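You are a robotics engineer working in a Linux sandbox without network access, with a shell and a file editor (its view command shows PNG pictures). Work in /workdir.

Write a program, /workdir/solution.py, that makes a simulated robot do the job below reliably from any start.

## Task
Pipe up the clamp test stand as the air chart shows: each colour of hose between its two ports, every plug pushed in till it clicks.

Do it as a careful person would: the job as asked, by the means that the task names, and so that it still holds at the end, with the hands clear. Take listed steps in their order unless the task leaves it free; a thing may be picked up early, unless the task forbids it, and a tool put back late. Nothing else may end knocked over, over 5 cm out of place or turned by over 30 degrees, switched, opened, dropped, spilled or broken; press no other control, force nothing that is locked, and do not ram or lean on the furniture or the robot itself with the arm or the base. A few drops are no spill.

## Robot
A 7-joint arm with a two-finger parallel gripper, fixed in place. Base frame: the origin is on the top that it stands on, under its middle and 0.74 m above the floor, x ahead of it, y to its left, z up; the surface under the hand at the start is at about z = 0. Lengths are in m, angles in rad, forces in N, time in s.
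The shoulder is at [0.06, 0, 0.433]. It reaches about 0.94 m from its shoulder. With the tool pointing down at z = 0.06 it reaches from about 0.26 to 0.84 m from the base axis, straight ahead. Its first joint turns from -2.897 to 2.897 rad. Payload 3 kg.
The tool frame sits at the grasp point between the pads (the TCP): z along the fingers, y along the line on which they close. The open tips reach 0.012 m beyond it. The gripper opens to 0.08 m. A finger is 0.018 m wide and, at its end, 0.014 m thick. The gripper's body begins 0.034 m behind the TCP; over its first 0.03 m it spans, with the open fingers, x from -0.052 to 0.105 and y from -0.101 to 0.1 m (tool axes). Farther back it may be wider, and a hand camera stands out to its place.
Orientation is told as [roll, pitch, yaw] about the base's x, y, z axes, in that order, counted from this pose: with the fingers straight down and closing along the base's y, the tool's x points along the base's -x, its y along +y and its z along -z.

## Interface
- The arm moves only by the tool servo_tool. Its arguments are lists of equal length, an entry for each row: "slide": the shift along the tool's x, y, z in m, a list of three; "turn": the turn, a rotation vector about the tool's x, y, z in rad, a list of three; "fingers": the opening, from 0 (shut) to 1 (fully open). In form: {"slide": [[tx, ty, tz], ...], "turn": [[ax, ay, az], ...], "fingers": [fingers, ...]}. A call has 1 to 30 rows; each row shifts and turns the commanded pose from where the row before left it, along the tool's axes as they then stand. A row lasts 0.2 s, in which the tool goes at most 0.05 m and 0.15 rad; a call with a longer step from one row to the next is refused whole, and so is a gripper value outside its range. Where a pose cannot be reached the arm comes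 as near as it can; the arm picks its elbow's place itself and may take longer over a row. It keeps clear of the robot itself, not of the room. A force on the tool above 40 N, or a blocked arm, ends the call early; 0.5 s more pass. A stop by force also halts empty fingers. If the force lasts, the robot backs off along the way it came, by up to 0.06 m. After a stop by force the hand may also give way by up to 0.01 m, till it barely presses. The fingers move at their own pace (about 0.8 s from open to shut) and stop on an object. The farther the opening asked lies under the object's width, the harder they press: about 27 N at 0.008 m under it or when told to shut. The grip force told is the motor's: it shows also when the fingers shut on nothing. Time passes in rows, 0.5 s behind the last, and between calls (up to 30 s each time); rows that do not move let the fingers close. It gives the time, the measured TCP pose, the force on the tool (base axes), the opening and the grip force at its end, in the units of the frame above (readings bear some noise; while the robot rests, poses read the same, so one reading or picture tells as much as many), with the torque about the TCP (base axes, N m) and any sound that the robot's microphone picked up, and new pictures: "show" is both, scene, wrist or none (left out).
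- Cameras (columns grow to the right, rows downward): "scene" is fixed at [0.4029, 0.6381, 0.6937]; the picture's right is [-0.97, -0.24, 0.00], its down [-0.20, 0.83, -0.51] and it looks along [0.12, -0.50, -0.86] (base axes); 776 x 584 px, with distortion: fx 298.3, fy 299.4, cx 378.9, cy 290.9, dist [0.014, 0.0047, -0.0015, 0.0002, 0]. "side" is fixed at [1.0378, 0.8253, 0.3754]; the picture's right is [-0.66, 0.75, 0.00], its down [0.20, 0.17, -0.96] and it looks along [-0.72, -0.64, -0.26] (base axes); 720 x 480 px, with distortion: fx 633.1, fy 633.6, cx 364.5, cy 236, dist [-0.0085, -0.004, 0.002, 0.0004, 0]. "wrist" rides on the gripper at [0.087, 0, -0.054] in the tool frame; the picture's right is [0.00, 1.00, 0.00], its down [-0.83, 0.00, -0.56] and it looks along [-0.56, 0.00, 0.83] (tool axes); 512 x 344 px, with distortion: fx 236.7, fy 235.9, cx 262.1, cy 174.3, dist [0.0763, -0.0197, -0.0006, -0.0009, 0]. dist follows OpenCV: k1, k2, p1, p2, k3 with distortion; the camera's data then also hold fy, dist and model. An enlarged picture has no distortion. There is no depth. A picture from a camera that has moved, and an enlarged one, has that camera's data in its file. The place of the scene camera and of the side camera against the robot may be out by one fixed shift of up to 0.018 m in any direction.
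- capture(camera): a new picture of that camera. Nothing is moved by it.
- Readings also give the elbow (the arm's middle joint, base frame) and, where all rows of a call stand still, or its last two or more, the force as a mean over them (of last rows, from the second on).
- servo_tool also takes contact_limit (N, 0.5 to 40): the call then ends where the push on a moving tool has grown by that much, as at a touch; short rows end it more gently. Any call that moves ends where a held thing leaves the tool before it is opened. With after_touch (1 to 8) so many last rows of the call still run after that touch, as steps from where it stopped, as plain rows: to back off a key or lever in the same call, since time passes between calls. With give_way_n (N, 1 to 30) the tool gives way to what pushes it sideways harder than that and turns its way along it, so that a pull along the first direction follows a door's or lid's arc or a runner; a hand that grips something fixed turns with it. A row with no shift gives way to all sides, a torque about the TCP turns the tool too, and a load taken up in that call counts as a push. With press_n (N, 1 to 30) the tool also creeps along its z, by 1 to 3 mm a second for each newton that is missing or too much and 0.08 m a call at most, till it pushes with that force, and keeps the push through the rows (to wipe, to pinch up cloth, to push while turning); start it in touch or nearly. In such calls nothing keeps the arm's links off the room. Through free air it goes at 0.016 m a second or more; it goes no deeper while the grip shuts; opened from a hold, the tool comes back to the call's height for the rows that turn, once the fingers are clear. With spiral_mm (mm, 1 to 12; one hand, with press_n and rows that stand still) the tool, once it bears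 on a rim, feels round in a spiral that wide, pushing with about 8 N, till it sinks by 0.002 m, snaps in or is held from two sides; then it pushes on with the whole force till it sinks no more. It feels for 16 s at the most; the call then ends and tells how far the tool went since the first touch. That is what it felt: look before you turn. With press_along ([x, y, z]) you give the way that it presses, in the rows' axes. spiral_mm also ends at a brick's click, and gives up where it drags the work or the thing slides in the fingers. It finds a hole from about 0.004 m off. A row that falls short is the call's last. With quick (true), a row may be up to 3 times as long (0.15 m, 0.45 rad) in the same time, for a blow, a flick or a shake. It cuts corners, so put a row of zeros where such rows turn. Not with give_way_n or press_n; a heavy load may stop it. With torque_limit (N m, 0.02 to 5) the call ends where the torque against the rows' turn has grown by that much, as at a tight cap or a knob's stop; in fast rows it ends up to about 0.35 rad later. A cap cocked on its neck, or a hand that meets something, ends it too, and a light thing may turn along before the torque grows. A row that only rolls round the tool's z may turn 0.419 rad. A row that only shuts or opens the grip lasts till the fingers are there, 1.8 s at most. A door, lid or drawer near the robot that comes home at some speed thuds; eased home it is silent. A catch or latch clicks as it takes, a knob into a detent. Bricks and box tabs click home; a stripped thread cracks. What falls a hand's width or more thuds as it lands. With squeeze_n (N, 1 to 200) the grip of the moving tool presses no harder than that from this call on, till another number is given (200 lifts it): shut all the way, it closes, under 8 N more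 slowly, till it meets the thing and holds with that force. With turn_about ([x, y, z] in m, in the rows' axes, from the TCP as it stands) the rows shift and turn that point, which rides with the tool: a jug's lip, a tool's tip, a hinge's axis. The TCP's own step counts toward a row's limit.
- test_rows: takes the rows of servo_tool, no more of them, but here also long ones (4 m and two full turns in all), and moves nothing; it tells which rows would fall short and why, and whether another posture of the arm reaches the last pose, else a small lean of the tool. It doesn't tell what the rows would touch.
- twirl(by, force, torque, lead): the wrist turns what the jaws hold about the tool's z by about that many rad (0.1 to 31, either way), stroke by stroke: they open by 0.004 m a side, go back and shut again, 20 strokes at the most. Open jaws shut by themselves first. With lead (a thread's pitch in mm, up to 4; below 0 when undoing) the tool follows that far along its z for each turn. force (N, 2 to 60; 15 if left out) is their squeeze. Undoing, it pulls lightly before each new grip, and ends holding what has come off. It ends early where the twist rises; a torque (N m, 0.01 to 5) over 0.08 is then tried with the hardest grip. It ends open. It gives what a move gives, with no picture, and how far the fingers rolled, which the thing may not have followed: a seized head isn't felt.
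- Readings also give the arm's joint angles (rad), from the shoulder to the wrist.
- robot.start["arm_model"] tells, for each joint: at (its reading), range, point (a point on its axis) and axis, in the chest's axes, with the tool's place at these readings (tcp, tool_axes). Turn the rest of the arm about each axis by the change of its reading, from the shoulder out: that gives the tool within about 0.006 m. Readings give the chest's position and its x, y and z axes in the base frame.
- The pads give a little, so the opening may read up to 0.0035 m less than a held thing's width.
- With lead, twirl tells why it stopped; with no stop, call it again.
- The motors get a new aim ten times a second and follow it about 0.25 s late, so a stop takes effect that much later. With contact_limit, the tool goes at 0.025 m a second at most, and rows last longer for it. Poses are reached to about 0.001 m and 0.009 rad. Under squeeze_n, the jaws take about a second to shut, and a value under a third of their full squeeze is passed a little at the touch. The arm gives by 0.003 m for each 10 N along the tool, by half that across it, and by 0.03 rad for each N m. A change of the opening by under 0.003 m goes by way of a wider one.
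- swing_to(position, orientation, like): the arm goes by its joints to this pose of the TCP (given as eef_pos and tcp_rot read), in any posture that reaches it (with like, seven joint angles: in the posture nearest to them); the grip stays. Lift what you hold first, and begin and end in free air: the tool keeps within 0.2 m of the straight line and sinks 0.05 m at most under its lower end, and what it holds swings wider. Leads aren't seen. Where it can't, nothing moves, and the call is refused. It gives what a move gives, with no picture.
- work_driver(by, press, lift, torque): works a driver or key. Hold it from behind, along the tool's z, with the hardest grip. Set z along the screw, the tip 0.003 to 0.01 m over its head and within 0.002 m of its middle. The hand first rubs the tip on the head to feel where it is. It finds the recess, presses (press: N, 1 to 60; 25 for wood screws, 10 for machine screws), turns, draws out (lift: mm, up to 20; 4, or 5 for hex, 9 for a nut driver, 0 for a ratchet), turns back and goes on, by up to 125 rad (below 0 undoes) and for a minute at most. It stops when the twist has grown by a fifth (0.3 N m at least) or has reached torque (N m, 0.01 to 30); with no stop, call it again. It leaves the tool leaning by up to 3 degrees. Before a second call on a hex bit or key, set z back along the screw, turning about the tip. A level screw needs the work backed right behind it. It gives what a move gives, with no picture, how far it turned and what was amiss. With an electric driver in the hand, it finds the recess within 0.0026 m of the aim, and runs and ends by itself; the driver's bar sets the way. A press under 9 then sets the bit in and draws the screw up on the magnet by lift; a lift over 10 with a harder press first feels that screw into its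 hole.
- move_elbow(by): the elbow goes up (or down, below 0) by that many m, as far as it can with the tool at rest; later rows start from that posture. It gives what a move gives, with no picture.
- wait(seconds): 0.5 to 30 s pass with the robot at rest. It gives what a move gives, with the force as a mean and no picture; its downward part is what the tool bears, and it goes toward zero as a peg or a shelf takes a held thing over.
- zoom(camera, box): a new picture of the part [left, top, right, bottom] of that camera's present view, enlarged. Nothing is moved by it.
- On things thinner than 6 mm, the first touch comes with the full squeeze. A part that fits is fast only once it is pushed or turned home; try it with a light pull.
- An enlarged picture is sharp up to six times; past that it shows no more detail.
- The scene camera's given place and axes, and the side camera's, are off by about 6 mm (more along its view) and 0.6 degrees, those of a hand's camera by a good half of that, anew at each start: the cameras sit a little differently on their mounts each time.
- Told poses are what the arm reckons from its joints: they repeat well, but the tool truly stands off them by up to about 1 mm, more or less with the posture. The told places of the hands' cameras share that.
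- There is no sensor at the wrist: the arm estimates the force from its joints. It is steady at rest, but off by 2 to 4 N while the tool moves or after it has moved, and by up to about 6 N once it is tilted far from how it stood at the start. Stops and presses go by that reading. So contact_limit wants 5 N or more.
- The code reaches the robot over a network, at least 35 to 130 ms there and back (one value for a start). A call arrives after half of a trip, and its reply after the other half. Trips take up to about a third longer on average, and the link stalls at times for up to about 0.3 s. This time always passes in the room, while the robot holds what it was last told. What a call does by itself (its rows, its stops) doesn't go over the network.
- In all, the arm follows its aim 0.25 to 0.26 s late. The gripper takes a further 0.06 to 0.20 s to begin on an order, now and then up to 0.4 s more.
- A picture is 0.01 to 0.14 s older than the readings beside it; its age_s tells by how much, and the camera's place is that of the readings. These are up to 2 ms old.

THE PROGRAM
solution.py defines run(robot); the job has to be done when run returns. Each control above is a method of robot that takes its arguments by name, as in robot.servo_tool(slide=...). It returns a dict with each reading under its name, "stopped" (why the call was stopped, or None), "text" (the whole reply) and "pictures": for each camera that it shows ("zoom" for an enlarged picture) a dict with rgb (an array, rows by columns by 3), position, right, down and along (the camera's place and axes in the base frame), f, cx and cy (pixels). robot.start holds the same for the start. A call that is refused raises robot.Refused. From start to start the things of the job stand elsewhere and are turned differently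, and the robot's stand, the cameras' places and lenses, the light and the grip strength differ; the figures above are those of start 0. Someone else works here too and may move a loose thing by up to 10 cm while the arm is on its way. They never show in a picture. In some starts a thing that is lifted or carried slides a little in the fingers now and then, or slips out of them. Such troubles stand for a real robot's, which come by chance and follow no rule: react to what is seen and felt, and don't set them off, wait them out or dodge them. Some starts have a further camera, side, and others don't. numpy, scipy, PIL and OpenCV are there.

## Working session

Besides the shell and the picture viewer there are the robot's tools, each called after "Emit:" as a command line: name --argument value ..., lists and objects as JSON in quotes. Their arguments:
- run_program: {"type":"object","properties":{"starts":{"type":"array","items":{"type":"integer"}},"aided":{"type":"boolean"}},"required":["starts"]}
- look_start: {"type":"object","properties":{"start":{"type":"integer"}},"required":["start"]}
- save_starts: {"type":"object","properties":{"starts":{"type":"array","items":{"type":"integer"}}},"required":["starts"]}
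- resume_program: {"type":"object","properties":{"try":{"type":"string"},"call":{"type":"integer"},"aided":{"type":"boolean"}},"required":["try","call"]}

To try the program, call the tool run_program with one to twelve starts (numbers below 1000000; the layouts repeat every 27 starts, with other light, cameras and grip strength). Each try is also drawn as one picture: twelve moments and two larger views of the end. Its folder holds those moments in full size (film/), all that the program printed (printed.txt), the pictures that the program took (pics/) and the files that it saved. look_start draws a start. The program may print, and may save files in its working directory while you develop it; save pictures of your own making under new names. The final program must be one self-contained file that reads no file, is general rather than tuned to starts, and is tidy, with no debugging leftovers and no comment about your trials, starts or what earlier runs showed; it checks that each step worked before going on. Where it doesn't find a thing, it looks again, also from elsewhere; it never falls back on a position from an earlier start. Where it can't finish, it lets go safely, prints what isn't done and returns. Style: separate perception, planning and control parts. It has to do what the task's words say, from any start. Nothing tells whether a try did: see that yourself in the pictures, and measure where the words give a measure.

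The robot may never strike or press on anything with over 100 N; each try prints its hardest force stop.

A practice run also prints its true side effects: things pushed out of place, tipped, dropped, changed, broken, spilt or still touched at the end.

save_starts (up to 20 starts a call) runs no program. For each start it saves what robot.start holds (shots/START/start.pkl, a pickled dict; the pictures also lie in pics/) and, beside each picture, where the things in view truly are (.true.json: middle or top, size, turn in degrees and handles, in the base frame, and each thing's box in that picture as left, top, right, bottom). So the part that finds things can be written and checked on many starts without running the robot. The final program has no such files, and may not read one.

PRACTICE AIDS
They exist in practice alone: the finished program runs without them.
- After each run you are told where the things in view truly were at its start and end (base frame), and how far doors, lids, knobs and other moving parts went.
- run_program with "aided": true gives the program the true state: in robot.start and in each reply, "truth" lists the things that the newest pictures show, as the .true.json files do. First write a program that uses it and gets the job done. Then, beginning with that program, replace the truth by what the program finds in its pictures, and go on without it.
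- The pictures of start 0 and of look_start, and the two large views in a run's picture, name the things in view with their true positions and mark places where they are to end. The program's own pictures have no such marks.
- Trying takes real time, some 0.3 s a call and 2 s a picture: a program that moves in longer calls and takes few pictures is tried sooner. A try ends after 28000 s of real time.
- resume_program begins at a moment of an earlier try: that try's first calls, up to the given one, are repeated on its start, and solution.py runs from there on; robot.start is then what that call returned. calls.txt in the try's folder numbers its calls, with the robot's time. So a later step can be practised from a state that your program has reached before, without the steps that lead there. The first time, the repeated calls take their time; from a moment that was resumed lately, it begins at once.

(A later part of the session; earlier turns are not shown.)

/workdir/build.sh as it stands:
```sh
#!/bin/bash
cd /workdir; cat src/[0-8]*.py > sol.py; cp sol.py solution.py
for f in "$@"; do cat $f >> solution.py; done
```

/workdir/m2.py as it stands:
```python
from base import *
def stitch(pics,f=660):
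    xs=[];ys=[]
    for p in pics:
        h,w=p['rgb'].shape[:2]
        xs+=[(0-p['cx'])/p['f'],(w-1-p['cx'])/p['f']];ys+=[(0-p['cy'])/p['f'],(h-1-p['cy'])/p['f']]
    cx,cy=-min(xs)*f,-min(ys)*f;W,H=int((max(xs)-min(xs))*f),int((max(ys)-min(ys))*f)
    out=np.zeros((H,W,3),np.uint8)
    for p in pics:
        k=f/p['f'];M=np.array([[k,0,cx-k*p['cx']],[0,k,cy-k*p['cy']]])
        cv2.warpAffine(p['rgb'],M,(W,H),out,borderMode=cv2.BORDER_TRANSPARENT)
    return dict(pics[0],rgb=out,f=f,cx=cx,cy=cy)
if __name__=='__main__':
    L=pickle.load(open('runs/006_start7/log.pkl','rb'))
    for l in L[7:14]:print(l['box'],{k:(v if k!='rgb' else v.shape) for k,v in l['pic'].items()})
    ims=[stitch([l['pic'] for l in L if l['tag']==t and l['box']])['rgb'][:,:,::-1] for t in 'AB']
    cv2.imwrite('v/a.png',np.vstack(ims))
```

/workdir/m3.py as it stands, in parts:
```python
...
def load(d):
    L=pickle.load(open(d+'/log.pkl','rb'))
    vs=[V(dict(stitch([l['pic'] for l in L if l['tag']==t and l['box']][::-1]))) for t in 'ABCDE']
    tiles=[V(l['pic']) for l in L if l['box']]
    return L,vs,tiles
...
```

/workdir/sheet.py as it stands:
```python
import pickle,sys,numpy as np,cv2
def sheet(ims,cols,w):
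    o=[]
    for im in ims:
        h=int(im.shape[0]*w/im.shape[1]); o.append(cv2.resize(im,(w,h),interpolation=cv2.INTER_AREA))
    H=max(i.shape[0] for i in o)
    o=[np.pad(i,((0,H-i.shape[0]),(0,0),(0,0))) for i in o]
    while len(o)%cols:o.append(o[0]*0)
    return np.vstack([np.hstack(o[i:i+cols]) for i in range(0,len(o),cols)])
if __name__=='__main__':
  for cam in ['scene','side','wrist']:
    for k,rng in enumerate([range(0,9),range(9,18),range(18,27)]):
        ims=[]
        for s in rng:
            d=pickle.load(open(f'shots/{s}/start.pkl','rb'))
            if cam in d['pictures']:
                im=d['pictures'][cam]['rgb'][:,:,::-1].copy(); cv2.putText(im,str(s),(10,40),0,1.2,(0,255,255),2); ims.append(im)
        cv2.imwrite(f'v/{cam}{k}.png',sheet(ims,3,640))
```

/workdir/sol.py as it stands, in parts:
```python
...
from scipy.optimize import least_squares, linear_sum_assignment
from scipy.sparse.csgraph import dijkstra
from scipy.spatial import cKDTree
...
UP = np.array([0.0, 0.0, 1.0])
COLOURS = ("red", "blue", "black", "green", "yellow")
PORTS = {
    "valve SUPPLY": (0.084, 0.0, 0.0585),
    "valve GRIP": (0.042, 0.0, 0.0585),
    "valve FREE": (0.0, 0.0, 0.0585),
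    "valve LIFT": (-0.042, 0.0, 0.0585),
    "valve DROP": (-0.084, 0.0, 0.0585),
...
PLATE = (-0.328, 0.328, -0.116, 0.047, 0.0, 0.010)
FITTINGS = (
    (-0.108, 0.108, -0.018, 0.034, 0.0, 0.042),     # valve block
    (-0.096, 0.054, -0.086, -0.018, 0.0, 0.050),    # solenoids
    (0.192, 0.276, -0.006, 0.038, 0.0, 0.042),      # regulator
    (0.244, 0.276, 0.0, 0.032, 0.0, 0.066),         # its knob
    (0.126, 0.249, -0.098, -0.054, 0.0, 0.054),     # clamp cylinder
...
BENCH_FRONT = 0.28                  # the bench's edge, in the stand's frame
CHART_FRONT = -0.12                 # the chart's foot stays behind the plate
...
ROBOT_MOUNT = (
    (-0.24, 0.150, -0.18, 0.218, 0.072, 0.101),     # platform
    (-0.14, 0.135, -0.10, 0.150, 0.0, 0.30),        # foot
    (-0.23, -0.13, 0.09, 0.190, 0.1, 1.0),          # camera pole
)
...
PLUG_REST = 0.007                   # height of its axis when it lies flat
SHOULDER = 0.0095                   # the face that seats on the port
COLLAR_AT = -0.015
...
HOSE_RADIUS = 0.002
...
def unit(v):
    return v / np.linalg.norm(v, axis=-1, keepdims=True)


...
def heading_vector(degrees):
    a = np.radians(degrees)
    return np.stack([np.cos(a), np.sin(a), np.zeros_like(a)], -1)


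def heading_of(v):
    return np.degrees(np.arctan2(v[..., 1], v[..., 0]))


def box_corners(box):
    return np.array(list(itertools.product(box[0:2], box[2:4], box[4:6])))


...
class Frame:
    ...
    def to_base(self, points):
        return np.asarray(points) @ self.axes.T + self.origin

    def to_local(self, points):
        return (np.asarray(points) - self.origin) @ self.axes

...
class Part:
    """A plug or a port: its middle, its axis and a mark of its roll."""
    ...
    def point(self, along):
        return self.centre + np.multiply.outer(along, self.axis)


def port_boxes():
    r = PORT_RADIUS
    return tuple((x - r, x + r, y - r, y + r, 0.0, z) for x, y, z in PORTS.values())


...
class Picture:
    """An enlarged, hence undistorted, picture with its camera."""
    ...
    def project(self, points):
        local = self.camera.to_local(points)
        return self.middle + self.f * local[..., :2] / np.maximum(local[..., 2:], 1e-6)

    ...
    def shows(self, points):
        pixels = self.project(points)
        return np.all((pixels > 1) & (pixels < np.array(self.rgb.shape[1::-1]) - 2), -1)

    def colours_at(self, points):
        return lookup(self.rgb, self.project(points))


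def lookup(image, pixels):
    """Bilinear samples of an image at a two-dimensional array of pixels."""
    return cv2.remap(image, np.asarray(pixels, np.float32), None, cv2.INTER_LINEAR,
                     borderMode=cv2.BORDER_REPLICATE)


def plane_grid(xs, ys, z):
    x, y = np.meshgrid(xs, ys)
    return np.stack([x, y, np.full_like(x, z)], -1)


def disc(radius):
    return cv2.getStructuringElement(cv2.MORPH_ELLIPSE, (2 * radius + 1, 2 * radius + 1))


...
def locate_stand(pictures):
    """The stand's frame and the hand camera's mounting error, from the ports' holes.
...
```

Emit:
run_program --starts '[11,26,28,31,36]'

```text
start 11: the program ran to its end; ended at 27 s after 56 calls; force stops 0; side effects: none; picture: runs/007_start11/film.png
truly, at the start (base frame, m): green air hose middle [0.328, 0.331, 0.004]; green air plug middle [0.548, 0.332, 0.007], turned -89.0 degrees; green air plug middle [0.107, 0.323, 0.007], turned -89.0 degrees; black air hose middle [0.505, 0.285, 0.004]; black air plug middle [0.721, 0.329, 0.007], turned -78.0 degrees; black air plug middle [0.29, 0.237, 0.007], turned -79.0 degrees; red air hose middle [0.443, 0.263, 0.005]; red air plug middle [0.648, 0.188, 0.012], turned -115.0 degrees; red air plug middle [0.227, 0.304, 0.007], turned -97.0 degrees; yellow air hose middle [0.618, 0.244, 0.006]; yellow air plug middle [0.835, 0.282, 0.007], turned -82.0 degrees; yellow air plug middle [0.4, 0.231, 0.007], turned -95.0 degrees; blue air hose middle [0.398, 0.214, 0.004]; blue air plug middle [0.618, 0.204, 0.007], turned -93.0 degrees; blue air plug middle [0.178, 0.229, 0.007], turned -94.0 degrees
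truly, at the end (base frame, m): green air hose middle [0.328, 0.331, 0.004]; green air plug middle [0.548, 0.332, 0.007], turned -89.0 degrees; green air plug middle [0.107, 0.323, 0.007], turned -89.0 degrees; black air hose middle [0.505, 0.285, 0.004]; black air plug middle [0.721, 0.329, 0.007], turned -78.0 degrees; black air plug middle [0.29, 0.237, 0.007], turned -79.0 degrees; red air hose middle [0.443, 0.263, 0.005]; red air plug middle [0.648, 0.188, 0.012], turned -115.0 degrees; red air plug middle [0.227, 0.304, 0.007], turned -97.0 degrees; yellow air hose middle [0.618, 0.244, 0.006]; yellow air plug middle [0.835, 0.282, 0.007], turned -82.0 degrees; yellow air plug middle [0.4, 0.231, 0.007], turned -95.0 degrees; blue air hose middle [0.398, 0.214, 0.004]; blue air plug middle [0.618, 0.204, 0.007], turned -93.0 degrees; blue air plug middle [0.178, 0.229, 0.007], turned -94.0 degrees
[0.4786 0.1261 0.    ] 26.5

start 26: the program ran to its end; ended at 23 s after 56 calls; force stops 0; side effects: none; picture: runs/007_start26/film.png
truly, at the start (base frame, m): green air hose middle [0.486, 0.392, 0.004]; green air plug middle [0.704, 0.368, 0.007], turned -88.0 degrees; green air plug middle [0.267, 0.41, 0.007], turned -95.0 degrees; black air hose middle [0.502, 0.378, 0.004]; black air plug middle [0.718, 0.41, 0.007], turned -89.0 degrees; black air plug middle [0.284, 0.344, 0.007], turned -85.0 degrees; red air hose middle [0.508, 0.265, 0.007]; red air plug middle [0.723, 0.308, 0.007], turned -86.0 degrees; red air plug middle [0.306, 0.18, 0.017], turned -58.0 degrees; yellow air hose middle [0.624, 0.295, 0.004]; yellow air plug middle [0.844, 0.291, 0.007], turned -91.0 degrees; yellow air plug middle [0.403, 0.296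, 0.007], turned -90.0 degrees; blue air hose middle [0.408, 0.271, 0.004]; blue air plug middle [0.628, 0.254, 0.007], turned -94.0 degrees; blue air plug middle [0.188, 0.292, 0.007], turned -93.0 degrees; air chart middle [0.392, -0.084, 0.133], turned 177.0 degrees
truly, at the end (base frame, m): green air hose middle [0.486, 0.392, 0.004]; green air plug middle [0.704, 0.368, 0.007], turned -88.0 degrees; green air plug middle [0.267, 0.41, 0.007], turned -95.0 degrees; black air hose middle [0.502, 0.378, 0.004]; black air plug middle [0.718, 0.41, 0.007], turned -89.0 degrees; black air plug middle [0.284, 0.344, 0.007], turned -85.0 degrees; red air hose middle [0.508, 0.265, 0.007]; red air plug middle [0.723, 0.308, 0.007], turned -86.0 degrees; red air plug middle [0.306, 0.18, 0.017], turned -58.0 degrees; yellow air hose middle [0.624, 0.295, 0.004]; yellow air plug middle [0.844, 0.291, 0.007], turned -91.0 degrees; yellow air plug middle [0.403, 0.296, 0.007], turned -90.0 degrees; blue air hose middle [0.408, 0.271, 0.004]; blue air plug middle [0.628, 0.254, 0.007], turned -94.0 degrees; blue air plug middle [0.188, 0.292, 0.007], turned -93.0 degrees
[0.4793 0.1772 0.    ] 22.7

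start 28: the program ran to its end; ended at 24 s after 56 calls; force stops 0; side effects: none; picture: runs/007_start28/film.png
truly, at the start (base frame, m): green air hose middle [0.321, 0.373, 0.004]; green air plug middle [0.541, 0.381, 0.007], turned -88.0 degrees; green air plug middle [0.1, 0.361, 0.007], turned -87.0 degrees; black air hose middle [0.515, 0.373, 0.003]; black air plug middle [0.731, 0.327, 0.007], turned -102.0 degrees; black air plug middle [0.298, 0.413, 0.007], turned -101.0 degrees; red air hose middle [0.349, 0.308, 0.004]; red air plug middle [0.57, 0.316, 0.007], turned -88.0 degrees; red air plug middle [0.129, 0.306, 0.007], turned -89.0 degrees; yellow air hose middle [0.504, 0.276, 0.004]; yellow air plug middle [0.724, 0.263, 0.007], turned -93.0 degrees; yellow air plug middle [0.283, 0.282, 0.007], turned -92.0 degrees; blue air hose middle [0.318, 0.258, 0.004]; blue air plug middle [0.538, 0.253, 0.007], turned -92.0 degrees; blue air plug middle [0.097, 0.269, 0.007], turned -92.0 degrees
truly, at the end (base frame, m): green air hose middle [0.321, 0.373, 0.004]; green air plug middle [0.541, 0.381, 0.007], turned -88.0 degrees; green air plug middle [0.1, 0.361, 0.007], turned -87.0 degrees; black air hose middle [0.515, 0.373, 0.003]; black air plug middle [0.731, 0.327, 0.007], turned -102.0 degrees; black air plug middle [0.298, 0.413, 0.007], turned -101.0 degrees; red air hose middle [0.349, 0.308, 0.004]; red air plug middle [0.57, 0.316, 0.007], turned -88.0 degrees; red air plug middle [0.129, 0.306, 0.007], turned -89.0 degrees; yellow air hose middle [0.504, 0.276, 0.004]; yellow air plug middle [0.724, 0.263, 0.007], turned -93.0 degrees; yellow air plug middle [0.283, 0.282, 0.007], turned -92.0 degrees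; blue air hose middle [0.318, 0.258, 0.004]; blue air plug middle [0.538, 0.253, 0.007], turned -92.0 degrees; blue air plug middle [0.097, 0.269, 0.007], turned -92.0 degrees
[0.4289 0.1766 0.    ] 23.8

start 31: the program ran to its end; ended at 29 s after 56 calls; force stops 0; side effects: none; picture: runs/007_start31/film.png
truly, at the start (base frame, m): green air hose middle [0.262, 0.34, 0.004]; green air plug middle [0.479, 0.378, 0.007], turned -80.0 degrees; green air plug middle [0.046, 0.296, 0.007], turned -79.0 degrees; black air hose middle [0.458, 0.277, 0.004]; black air plug middle [0.678, 0.263, 0.007], turned -93.0 degrees; black air plug middle [0.238, 0.283, 0.007], turned -89.0 degrees; red air hose middle [0.358, 0.312, 0.004]; red air plug middle [0.573, 0.358, 0.007], turned -73.0 degrees; red air plug middle [0.139, 0.291, 0.007], turned -87.0 degrees; yellow air hose middle [0.617, 0.303, 0.005]; yellow air plug middle [0.833, 0.34, 0.007], turned -86.0 degrees; yellow air plug middle [0.406, 0.24, 0.007], turned -70.0 degrees; blue air hose middle [0.38, 0.255, 0.004]; blue air plug middle [0.601, 0.255, 0.007], turned -90.0 degrees; blue air plug middle [0.159, 0.255, 0.007], turned -91.0 degrees; air chart middle [0.387, -0.096, 0.133], turned 172.0 degrees
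truly, at the end (base frame, m): green air hose middle [0.262, 0.34, 0.004]; green air plug middle [0.479, 0.378, 0.007], turned -80.0 degrees; green air plug middle [0.046, 0.296, 0.007], turned -79.0 degrees; black air hose middle [0.458, 0.277, 0.004]; black air plug middle [0.678, 0.263, 0.007], turned -93.0 degrees; black air plug middle [0.238, 0.283, 0.007], turned -89.0 degrees; red air hose middle [0.358, 0.312, 0.004]; red air plug middle [0.573, 0.358, 0.007], turned -73.0 degrees; red air plug middle [0.139, 0.291, 0.007], turned -87.0 degrees; yellow air hose middle [0.617, 0.303, 0.005]; yellow air plug middle [0.833, 0.34, 0.007], turned -86.0 degrees; yellow air plug middle [0.406, 0.24, 0.007], turned -70.0 degrees; blue air hose middle [0.38, 0.255, 0.004]; blue air plug middle [0.601, 0.255, 0.007], turned -90.0 degrees; blue air plug middle [0.159, 0.255, 0.007], turned -91.0 degrees
[0.4794 0.1774 0.    ] 27.9

start 36: the program ran to its end; ended at 26 s after 56 calls; force stops 0; side effects: none; picture: runs/007_start36/film.png
truly, at the start (base frame, m): green air hose middle [0.285, 0.316, 0.004]; green air plug middle [0.505, 0.331, 0.007], turned -86.0 degrees; green air plug middle [0.065, 0.295, 0.007], turned -85.0 degrees; black air hose middle [0.586, 0.318, 0.004]; black air plug middle [0.805, 0.338, 0.007], turned -84.0 degrees; black air plug middle [0.367, 0.292, 0.007], turned -84.0 degrees; red air hose middle [0.421, 0.25, 0.004]; red air plug middle [0.632, 0.255, 0.007], turned -66.0 degrees; red air plug middle [0.208, 0.245, 0.007], turned -69.0 degrees; yellow air hose middle [0.493, 0.261, 0.004]; yellow air plug middle [0.713, 0.279, 0.007], turned -89.0 degrees; yellow air plug middle [0.275, 0.231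, 0.007], turned -82.0 degrees; blue air hose middle [0.38, 0.202, 0.004]; blue air plug middle [0.601, 0.205, 0.007], turned -90.0 degrees; blue air plug middle [0.159, 0.205, 0.007], turned -90.0 degrees
truly, at the end (base frame, m): green air hose middle [0.285, 0.316, 0.004]; green air plug middle [0.505, 0.331, 0.007], turned -86.0 degrees; green air plug middle [0.065, 0.295, 0.007], turned -85.0 degrees; black air hose middle [0.586, 0.318, 0.004]; black air plug middle [0.805, 0.338, 0.007], turned -84.0 degrees; black air plug middle [0.367, 0.292, 0.007], turned -84.0 degrees; red air hose middle [0.421, 0.25, 0.004]; red air plug middle [0.632, 0.255, 0.007], turned -66.0 degrees; red air plug middle [0.208, 0.245, 0.007], turned -69.0 degrees; yellow air hose middle [0.493, 0.261, 0.004]; yellow air plug middle [0.713, 0.279, 0.007], turned -89.0 degrees; yellow air plug middle [0.275, 0.231, 0.007], turned -82.0 degrees; blue air hose middle [0.38, 0.202, 0.004]; blue air plug middle [0.601, 0.205, 0.007], turned -90.0 degrees; blue air plug middle [0.159, 0.205, 0.007], turned -90.0 degrees
[0.4794 0.1269 0.    ] 25.6
```

```bash
cd /workdir; cat > s1.py <<'E'
import sys
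from m2 import *
from sheet import sheet
ims=[]
for s,t in eval(sys.argv[1]):
  L=pickle.load(open(f'runs/007_start{s}/log.pkl','rb'))
  ims.append(stitch([l['pic'] for l in L if l['tag']==t])['rgb'][:,:,::-1])
cv2.imwrite('v/a.png',sheet(ims,2,900))
E
python s1.py "[(31,'C'),(28,'C'),(31,'V1'),(31,'V2'),(31,'V3'),(36,'V3')]"
```

```text
(no output)
```

View /workdir/v/a.png

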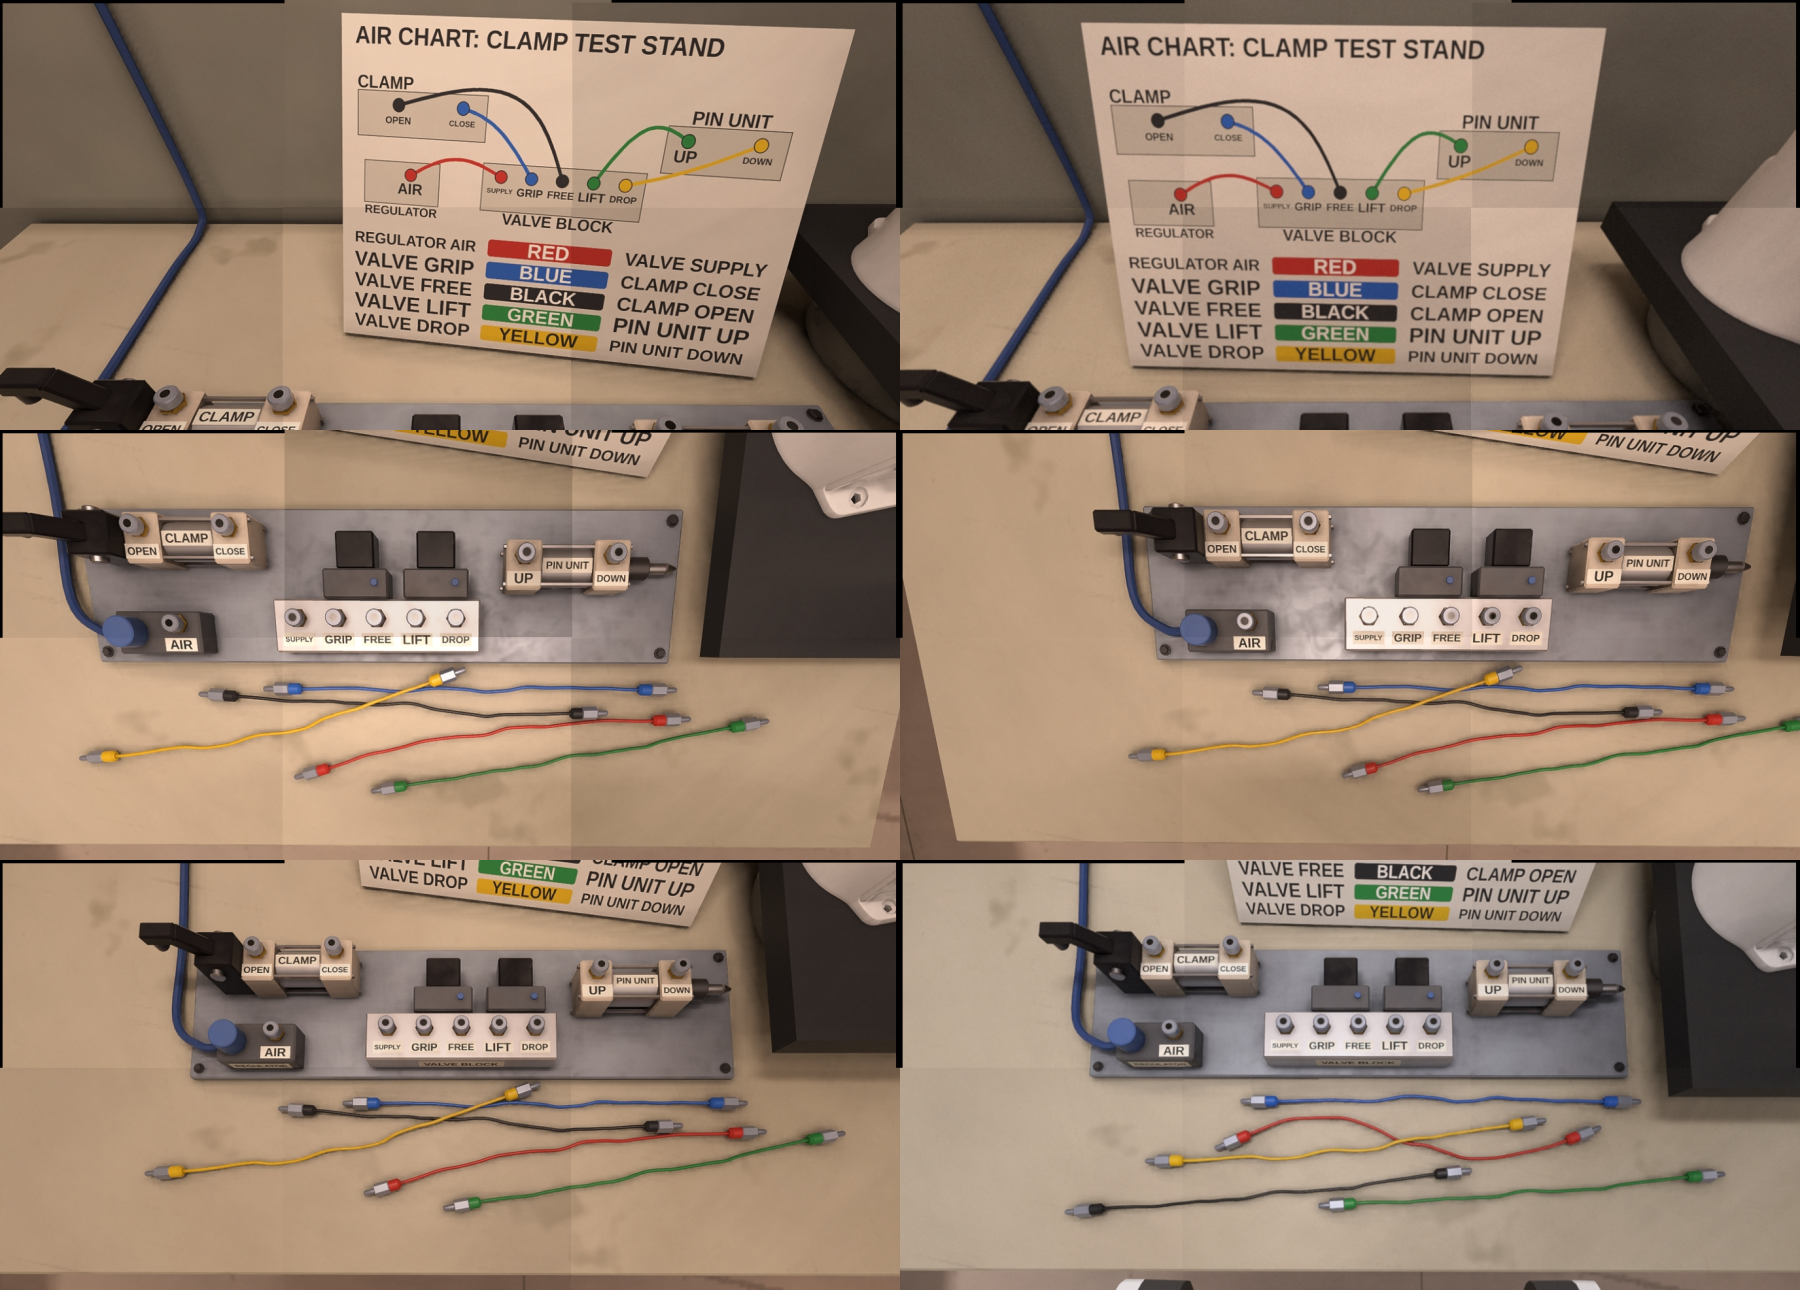

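```bash
cd /workdir && cat > src/14_scene.py <<'E'
# ---- colours ----------------------------------------------------------------

TINTS = {"red": (0.86, -0.06), "blue": (-0.38, 0.51), "green": (-0.62, -0.48), "yellow": (0.16, -0.93)}
PLATE_TINT = np.array([-0.04, 0.06])


def tint_of(rgb):
    """Red and blue against green, as logarithms: a colour without its brightness."""
    tone = np.log(rgb + 8)
    return tone[..., ::2] - tone[..., 1:2]


def colour_cast(pictures, stand):
    """The tint that light and camera give to grey, judged from the stand's plate."""
    spots = stand.to_base(plane_grid(np.r_[-0.30:-0.14:20j, 0.13:0.17:6j], np.r_[0.0:0.04:8j], PLATE[5]))
    tints = [tint_of(picture.colours_at(spots))[picture.shows(spots)] for picture in pictures]
    return np.median(np.concatenate(tints), axis=0) - PLATE_TINT


def colour_masks(rgb, cast):
    """Where a picture shows each colour of hose, and where bare metal."""
    rgb = cv2.GaussianBlur(rgb, (0, 0), 0.7)
    tint = tint_of(rgb) - cast
    strength = np.linalg.norm(tint, axis=2)
    masks = {}
    for colour, typical in TINTS.items():
        along = tint @ unit(np.array(typical))
        masks[colour] = (along > 0.48 * np.linalg.norm(typical)) & (along > 0.93 * strength)
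    light = np.log(rgb.max(2) + 8)
    shade = cv2.morphologyEx(light, cv2.MORPH_BLACKHAT, np.ones((27, 27), np.uint8))
    masks["black"] = (strength < 0.16) & (shade > 0.4) & (light < np.percentile(light, 75) - 0.55)
    masks["metal"] = (strength < 0.25) & (tint @ (-0.4, 0.9) > -0.04) & ~masks["black"]
    return masks


def inset(mask):
    """How many pixels each point of a mask lies from its rim."""
    return cv2.distanceTransform(mask.astype(np.uint8), cv2.DIST_L2, cv2.DIST_MASK_PRECISE)


class View(Picture):
    """Tiles taken from one place, joined and sorted by colour."""

    def __init__(self, tiles, cast):
        self.f, self.camera, self.eye = tiles[0].f, tiles[0].camera, tiles[0].eye
        self.middle = np.max([tile.middle for tile in tiles], axis=0)
        corners = np.rint([self.middle - tile.middle for tile in tiles]).astype(int)
        rows, columns = tiles[0].rgb.shape[:2]
        shape = tuple(corners.max(0)[::-1] + (rows, columns))
        self.rgb = np.zeros(shape + (3,), np.float32)
        self.masks = {name: np.zeros(shape, np.float32) for name in COLOURS + ("metal",)}
        for tile, (x, y) in zip(tiles, corners):
            self.rgb[y:y + rows, x:x + columns] = tile.rgb
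            for name, mask in colour_masks(tile.rgb, cast).items():
                self.masks[name][y:y + rows, x:x + columns][mask] = 1
        self.insets = {colour: inset(self.masks[colour]) for colour in COLOURS}

    def sample(self, image, points):
        """Values of an image of this view at any array of points."""
        x, y = np.moveaxis(np.rint(np.clip(self.project(points), 0, np.array(image.shape[::-1]) - 1)), -1, 0)
        return image[y.astype(int), x.astype(int)]

    def blobs(self, colour, least):
        """Middles and radii, in pixels, of the thick patches of a colour."""
        depth = cv2.GaussianBlur(self.insets[colour], (0, 0), 1.5)
        y, x = np.nonzero((depth == cv2.dilate(depth, disc(7))) & (self.insets[colour] > least))
        return np.column_stack([x, y]).astype(float), self.insets[colour][y, x]

    def at_heights(self, pixels, heights):
        """For each pixel, the points of its ray at these heights."""
        rays = self.rays(pixels)[..., None, :]
        return self.eye + rays * ((heights - self.eye[2]) / rays[..., 2])[..., None]


# ---- the chart --------------------------------------------------------------

def chart_dots(view):
    """The round dots in a view, largest first: (colour, pixel)."""
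    circle = heading_vector(np.arange(0.0, 360.0, 10.0))[None, :, :2]
    dots = [(radius, colour, pixel) for colour in COLOURS for pixel, radius in zip(*view.blobs(colour, 4.5))
            if lookup(view.masks[colour], pixel + 1.7 * radius * circle).mean() < 0.17]
    return [dot[1:] for dot in sorted(dots, key=lambda dot: -dot[0])[:24]]


def read_chart(view):
    """The two ports of each colour, or None.

    The chart holds a plan of the stand with a dot of the hose's colour on each port.
    """
    dots = chart_dots(view)
    if len(dots) < len(PORTS):
        return None
    pixels = np.array([pixel for _, pixel in dots])
    plan = np.array(list(PORTS.values()))[:, :2] * (-1, 1)
    seen, model = pixels @ (1, 1j), plan @ (1, 1j)
    best = (np.inf, None)
    for first, last in itertools.permutations(seen, 2):
        scale = (last - first) / (model[4] - model[0])
        if scale.real > abs(scale.imag):
            gaps = np.abs(first + scale * (model - model[0])[:, None] - seen) / abs(scale)
            match = linear_sum_assignment(gaps)
            best = min(best, (gaps[match].sum(), match[1]), key=lambda item: item[0])
    if best[1] is None:
        return None
    mapping, _ = cv2.findHomography(plan, pixels[best[1]])
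    if mapping is None or np.abs(cv2.perspectiveTransform(plan[None], mapping) - pixels[best[1]]).max() > 6:
        return None
    piping = {colour: [port for port, k in zip(PORTS, best[1]) if dots[k][0] == colour] for colour in COLOURS}
    return piping if all(len(ports) == 2 for ports in piping.values()) else None


# ---- hoses and plugs --------------------------------------------------------

@dataclass
class Hose:
    points: np.ndarray      # on its middle line, in no order
    plugs: list             # the loose ones
    under: set              # colours of the hoses that lie across it


def may_hold_hose(points, stand):
    """Whether points lie over the bench, before the chart and outside all fixed things."""
    x, y, z = np.moveaxis(stand.to_local(points), -1, 0)
    return ((np.abs(x) < 0.56) & (y < BENCH_FRONT + 0.01) & (y > CHART_FRONT - 0.02 - 0.4 * z)
            & (box_distance(stand.to_local(points), FITTINGS + port_boxes()) > 0.001)
            & (box_distance(points, ROBOT_MOUNT) > 0.004))


def middle_line(view, colour):
    depth = view.insets[colour]
    return (depth > 0.9) & (depth >= cv2.dilate(depth, np.ones((3, 3))) - 0.45)


def trace_hose(views, colour, stand):
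    """Points where the middle lines of one colour meet from all views."""
    lines = [middle_line(view, colour) for view in views]
    offsets = [inset(~line) for line in lines]
    heights = np.arange(HOSE_RADIUS, 0.22, 0.002)
    found = []
    for view, line in zip(views, lines):
        pixels = np.argwhere(line)[:, ::-1]
        pixels = pixels[np.unique(pixels // 4, axis=0, return_index=True)[1]]
        rays = view.at_heights(pixels, heights)
        miss = np.sqrt(sum(other.sample(offset, rays) ** 2 for other, offset in zip(views, offsets)))
        best = np.arange(len(rays)), (miss + 8 * heights + 0.7 * (heights > 0.005)).argmin(1)
        found.append(rays[best][miss[best] < 2.1])
    points = np.concatenate(found)
    points = points[np.unique(points // 0.003, axis=0, return_index=True)[1]]
    points = points[may_hold_hose(points, stand)]
    return np.concatenate([points[:0]] + [piece for piece in pieces_of(points) if is_strand(piece)])


def pieces_of(points):
    tree = cKDTree(points)
    count, labels = connected_components(tree.sparse_distance_matrix(tree, 0.008), directed=False)
    return [points[labels == k] for k in range(count)]


def is_strand(piece):
    return len(piece) >= 10 and np.linalg.norm(np.ptp(piece, axis=0)) > 0.03


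def collar_of(views, colour, view, pixel):
    """The point on a pixel's ray where the views agree on a collar, or None."""
    ray = view.at_heights(pixel, np.arange(PLUG_REST, 0.13, 0.002))
    radii = np.array([other.sample(other.insets[colour], ray) * other.camera.to_local(ray)[:, 2] / other.f
                      for other in views])
    best = (np.minimum(radii, 0.0065).sum(0) + 0.0006 * (ray[:, 2] < 0.008)).argmax()
    needed = 2 if ray[best, 2] < 0.012 else 3
    return ray[best] if np.sum((radii[:, best] > 0.004) & (radii[:, best] < 0.0105)) >= needed else None


def plug_at(views, colour, collar):
    """The plug with this collar, and how well metal ahead and hose behind bear it out."""
    heading, tilt = (grid.ravel() for grid in np.meshgrid(np.arange(0.0, 360, 3), np.radians(np.r_[-80:41:10])))
    axes = heading_vector(heading) * np.cos(tilt)[:, None] + np.outer(np.sin(tilt), UP)
    sides = heading_vector(heading + 90)

    def share(name, stations):
        along, across = np.transpose(stations)[..., None, None] / 1000
        return np.array([view.sample(view.masks[name], collar + along * axes + across * sides).mean(0)
                         for view in views])

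    metal = share("metal", [(a, b) for a in (11, 15, 19, 22) for b in (-5.5, -3, 0, 3, 5.5)]
                  + [(a, b) for a in (27, 30, 33, 35) for b in (-2, 0, 2)])
    hose = share(colour, [(a, 0) for a in range(-18, -7, 2)])
    beside = share(colour, [(a, b) for a in (-14, -18) for b in (-6, 6)])
    score = np.sort(np.sqrt(metal * hose) - 0.5 * beside, axis=0)[-2:].mean(0) + 0.1 * metal.mean(0)
    score -= 0.1 + 0.15 * np.abs(tilt) + (collar[2] + 0.0375 * axes[:, 2] < 0)
    best = score.argmax()
    axis = axes[best]
    return score[best], Part(collar - COLLAR_AT * axis, axis, np.cross(axis, sides[best]))


def find_plugs(views, colour, stand):
    """The plugs of one colour that are not in a port, the surest first."""
    collars = list(stand.to_base(np.array(list(PORTS.values())) + UP * (SHOULDER - COLLAR_AT)))
    found = []
    for view in views:
        for pixel in view.blobs(colour, 0.004 * view.f / view.eye[2])[0]:
            collar = collar_of(views, colour, view, pixel)
            if collar is not None and may_hold_hose(collar, stand):
                found.append(plug_at(views, colour, collar))
    plugs = []
    for score, plug in sorted(found, key=lambda item: -item[0]):
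        if score > 0.55 and np.linalg.norm(collars - plug.point(COLLAR_AT), axis=1).min() > 0.016:
            collars.append(plug.point(COLLAR_AT))
            plugs.append(plug)
    return plugs


def lying_across(view, colour, traces):
    """Colours that cut this hose in two, as seen from above."""
    count, labels = cv2.connectedComponents(view.masks[colour].astype(np.uint8))
    sizes = np.bincount(view.sample(labels, traces[colour]), minlength=count)
    parts = [cv2.dilate(np.uint8(labels == k), disc(6)) for k in range(1, count) if sizes[k] >= 3]
    cuts = sum(parts, np.zeros_like(labels)) >= 2
    return {other for other in COLOURS if other != colour and view.sample(cuts, traces[other]).any()}


def find_hoses(views, stand):
    traces = {colour: trace_hose(views, colour, stand) for colour in COLOURS}
    return {colour: Hose(traces[colour], find_plugs(views, colour, stand),
                         lying_across(views[-1], colour, traces)) for colour in COLOURS}


def shows_seated(views, colour, port, stand):
    """Whether a collar of this colour stands over the port."""
    collar = stand.to_base(PORTS[port] + UP * (SHOULDER - COLLAR_AT))
    return sum(view.sample(view.insets[colour], collar) > 2 for view in views) >= 2


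E
python - <<'E'
s=open('src/00_head.py').read()
s=s.replace("import dijkstra","import connected_components, dijkstra")
s=s.replace('''def box_corners(box):
    return np.array(list(itertools.product(box[0:2], box[2:4], box[4:6])))
''','''def box_distance(points, boxes):
    """Distance of points from the nearest of some boxes, below 0 inside."""
    boxes, points = np.asarray(boxes), np.asarray(points)[..., None, :]
    beyond = np.maximum(boxes[:, ::2] - points, points - boxes[:, 1::2])
    return (np.linalg.norm(np.maximum(beyond, 0), axis=-1) + np.minimum(beyond.max(-1), 0)).min(-1)
''')
open('src/00_head.py','w').write(s)
E
./build.sh; cat > viz.py <<'E'
from sol import *
import pickle,time,glob,sys
from sheet import sheet
np.set_printoptions(precision=3,suppress=True,linewidth=200)
BGR=dict(red=(0,0,255),blue=(255,80,0),black=(255,0,255),green=(0,255,0),yellow=(0,255,255))
def draw(v,H):
    im=(v.rgb[:,:,::-1]*.75).astype(np.uint8).copy()
    for c,h in H.items():
        for p,u in zip(h.points,v.project(h.points)): cv2.circle(im,tuple(np.int32(u)),1 if p[2]<.015 else 3,BGR[c],1)
        for p in h.plugs:
            a,b=v.project(p.point(np.array([-.015,.0225])));cv2.arrowedLine(im,tuple(np.int32(a)),tuple(np.int32(b)),(255,255,255),2)
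            cv2.putText(im,'%s%d'%(c[:3],p.centre[2]*1000),tuple(np.int32(b)),0,.6,BGR[c],2)
    return im
def overlay(p,E):
    im=p.rgb.astype(np.uint8)[:,:,::-1].copy()
    for a,b in p.project(E): 
        m=(a+b)/2;cv2.line(im,tuple(np.int32((a*.5+m*.5)*16)),tuple(np.int32((b*.5+m*.5)*16)),(255,0,255),1,cv2.LINE_AA,4)
    return im
E
cat > t2.py <<'E'
from viz import *
ims=[]
for s in [11,26,28,31,36]:
    L=pickle.load(open(f'runs/007_start{s}/log.pkl','rb'))
    P=[Picture(l['pic']) for l in L if l['tag'][0]=='L'];st,m=locate_stand(P);cast=colour_cast(P,st)
    V={t:View([Picture(l['pic'],m) for l in L if l['tag']==t],cast) for t in ['C','V1','V2','V3']}
    print(s,m*1000,heading_of(st.axes[:,0]).round(2),cast,len(chart_dots(V['C'])),read_chart(V['C']))
    t=time.time();vs=[V['V1'],V['V2'],V['V3']];H=find_hoses(vs,st);print(time.time()-t)
    for c,h in H.items():print('  ',c,len(h.points),h.under,[(p.centre,int(heading_of(p.axis)),round(p.axis[2],2)) for p in h.plugs])
    ims.append(draw(V['V3'],H))
cv2.imwrite('v/a.png',sheet(ims,2,950))
E
python t2.py | sed 's/array//g; s/np.float64//g'
```

```text
11 [-0.052  0.912 -1.146  4.757 -1.639 -3.71 ] -0.24 [0.027 0.02 ] 15 {'red': ['valve SUPPLY', 'regulator AIR'], 'blue': ['valve GRIP', 'clamp CLOSE'], 'black': ['valve FREE', 'clamp OPEN'], 'green': ['valve LIFT', 'pin unit UP'], 'yellow': ['valve DROP', 'pin unit DOWN']}
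1.2041616439819336
   red 145 {'yellow', 'black'} [(([0.645, 0.188, 0.007]), -30, (0.0)), (([0.231, 0.304, 0.007]), 174, (0.0))]
   blue 217 set() [(([0.182, 0.23 , 0.007]), 177, (0.0))]
   black 413 set() [(([0.292, 0.236, 0.007]), -167, (0.0)), (([0.713, 0.326, 0.007]), 12, (0.0)), (([0.779, 0.165, 0.015]), 165, (0.5)), (([0.174, 0.03 , 0.021]), 29, (0.5)), (([0.177, 0.166, 0.017]), 0, (0.64))]
   green 252 set() [(([0.113, 0.323, 0.007]), 180, (0.0)), (([0.544, 0.328, 0.007]), 0, (0.0))]
   yellow 258 set() [(([0.83 , 0.281, 0.007]), 9, (0.0)), (([0.401, 0.232, 0.007]), 174, (0.0))]
26 [ 0.718  0.066 -8.2    6.916  2.068  6.328] -0.44 [ 0.061 -0.021] 19 {'red': ['valve SUPPLY', 'regulator AIR'], 'blue': ['valve GRIP', 'clamp CLOSE'], 'black': ['valve FREE', 'clamp OPEN'], 'green': ['valve LIFT', 'pin unit UP'], 'yellow': ['valve DROP', 'pin unit DOWN']}
0.9766025543212891
   red 255 set() [(([0.717, 0.306, 0.007]), 6, (0.0)), (([0.304, 0.181, 0.019]), -147, (0.0))]
   blue 214 set() [(([0.623, 0.254, 0.007]), -5, (0.0)), (([0.192, 0.295, 0.007]), 177, (0.0))]
   black 556 set() [(([0.714, 0.407, 0.007]), 0, (0.0)), (([0.287, 0.345, 0.007]), -177, (0.0)), (([0.778, 0.216, 0.012]), 162, (0.34)), (([0.652, 0.197, 0.026]), 177, (-0.17)), (([0.176, 0.218, 0.017]), -3, (0.64)), (([0.173, 0.078, 0.021]), 12, (0.5))]
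   green 194 {'black'} [(([0.698, 0.364, 0.007]), 3, (0.0)), (([0.271, 0.41 , 0.007]), 174, (0.0))]
   yellow 239 set() [(([0.404, 0.297, 0.007]), 180, (0.0)), (([0.839, 0.288, 0.007]), -3, (0.0))]
28 [ 4.56   0.306  0.797 -1.018  4.785  1.72 ] 0.07 [ 0.119 -0.062] 20 {'red': ['valve SUPPLY', 'regulator AIR'], 'blue': ['valve GRIP', 'clamp CLOSE'], 'black': ['valve FREE', 'clamp OPEN'], 'green': ['valve LIFT', 'pin unit UP'], 'yellow': ['valve DROP', 'pin unit DOWN']}
1.1252965927124023
   red 184 set() [(([0.565, 0.316, 0.007]), 3, (0.0)), (([0.132, 0.306, 0.007]), 180, (0.0))]
   blue 215 set() [(([0.535, 0.255, 0.007]), -3, (0.0)), (([0.101, 0.27 , 0.007]), 177, (0.0))]
   black 379 set() [(([0.725, 0.328, 0.007]), -12, (0.0)), (([0.299, 0.412, 0.004]), 165, (-0.17)), (([0.73 , 0.218, 0.015]), 165, (0.5)), (([0.131, 0.217, 0.01 ]), 14, (0.17)), (([0.609, 0.195, 0.024]), -135, (-0.17))]
   green 186 set() [(([0.537, 0.38 , 0.007]), 3, (0.0)), (([0.103, 0.36 , 0.007]), -177, (0.0))]
   yellow 203 set() [(([0.719, 0.264, 0.007]), -3, (0.0)), (([0.286, 0.282, 0.007]), 177, (0.0))]
31 [-1.54  -0.914  1.173 -2.337 -5.373 -8.215] 0.25 [ 0.134 -0.087] 16 {'red': ['valve SUPPLY', 'regulator AIR'], 'blue': ['valve GRIP', 'clamp CLOSE'], 'black': ['valve FREE', 'clamp OPEN'], 'green': ['valve LIFT', 'pin unit UP'], 'yellow': ['valve DROP', 'pin unit DOWN']}
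1.4272046089172363
   red 162 set() [(([0.569, 0.358, 0.007]), 14, (0.0)), (([0.143, 0.291, 0.007]), -177, (0.0))]
   blue 216 set() [(([0.597, 0.258, 0.007]), 0, (0.0)), (([0.163, 0.257, 0.004]), 177, (-0.17))]
   black 794 set() [(([0.674, 0.266, 0.007]), -3, (0.0)), (([0.239, 0.285, 0.007]), 180, (0.0)), (([0.781, 0.22 , 0.015]), 165, (0.5)), (([0.174, 0.079, 0.019]), 33, (0.5)), (([0.657, 0.2  , 0.032]), -159, (0.5))]
   green 196 set() [(([0.476, 0.377, 0.007]), 9, (0.0)), (([0.049, 0.296, 0.004]), -171, (-0.17))]
   yellow 169 set() [(([0.827, 0.342, 0.007]), 6, (0.0)), (([0.406, 0.242, 0.007]), -158, (0.0))]
36 [ 0.689  3.765 -3.265  0.287 -2.685 -3.19 ] 0.07 [ 0.061 -0.009] 16 {'red': ['valve SUPPLY', 'regulator AIR'], 'blue': ['valve GRIP', 'clamp CLOSE'], 'black': ['valve FREE', 'clamp OPEN'], 'green': ['valve LIFT', 'pin unit UP'], 'yellow': ['valve DROP', 'pin unit DOWN']}
1.4373433589935303
   red 191 set() [(([0.213, 0.246, 0.007]), -158, (0.0)), (([0.628, 0.256, 0.007]), 21, (0.0))]
   blue 222 set() [(([0.598, 0.207, 0.007]), 0, (0.0)), (([0.164, 0.207, 0.007]), 180, (0.0))]
   black 622 set() [(([0.8  , 0.337, 0.007]), 6, (0.0)), (([0.368, 0.292, 0.007]), -174, (0.0)), (([0.78 , 0.169, 0.015]), 165, (0.5)), (([0.66 , 0.147, 0.03 ]), -138, (0.34)), (([0.173, 0.03 , 0.019]), 36, (0.5)), (([0.172, 0.161, 0.017]), -3, (0.64))]
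   green 198 set() [(([0.503, 0.33 , 0.007]), 6, (0.0)), (([0.071, 0.295, 0.007]), -177, (0.0))]
   yellow 239 set() [(([0.71 , 0.279, 0.007]), 3, (0.0)), (([0.278, 0.233, 0.007]), -171, (0.0))]
```

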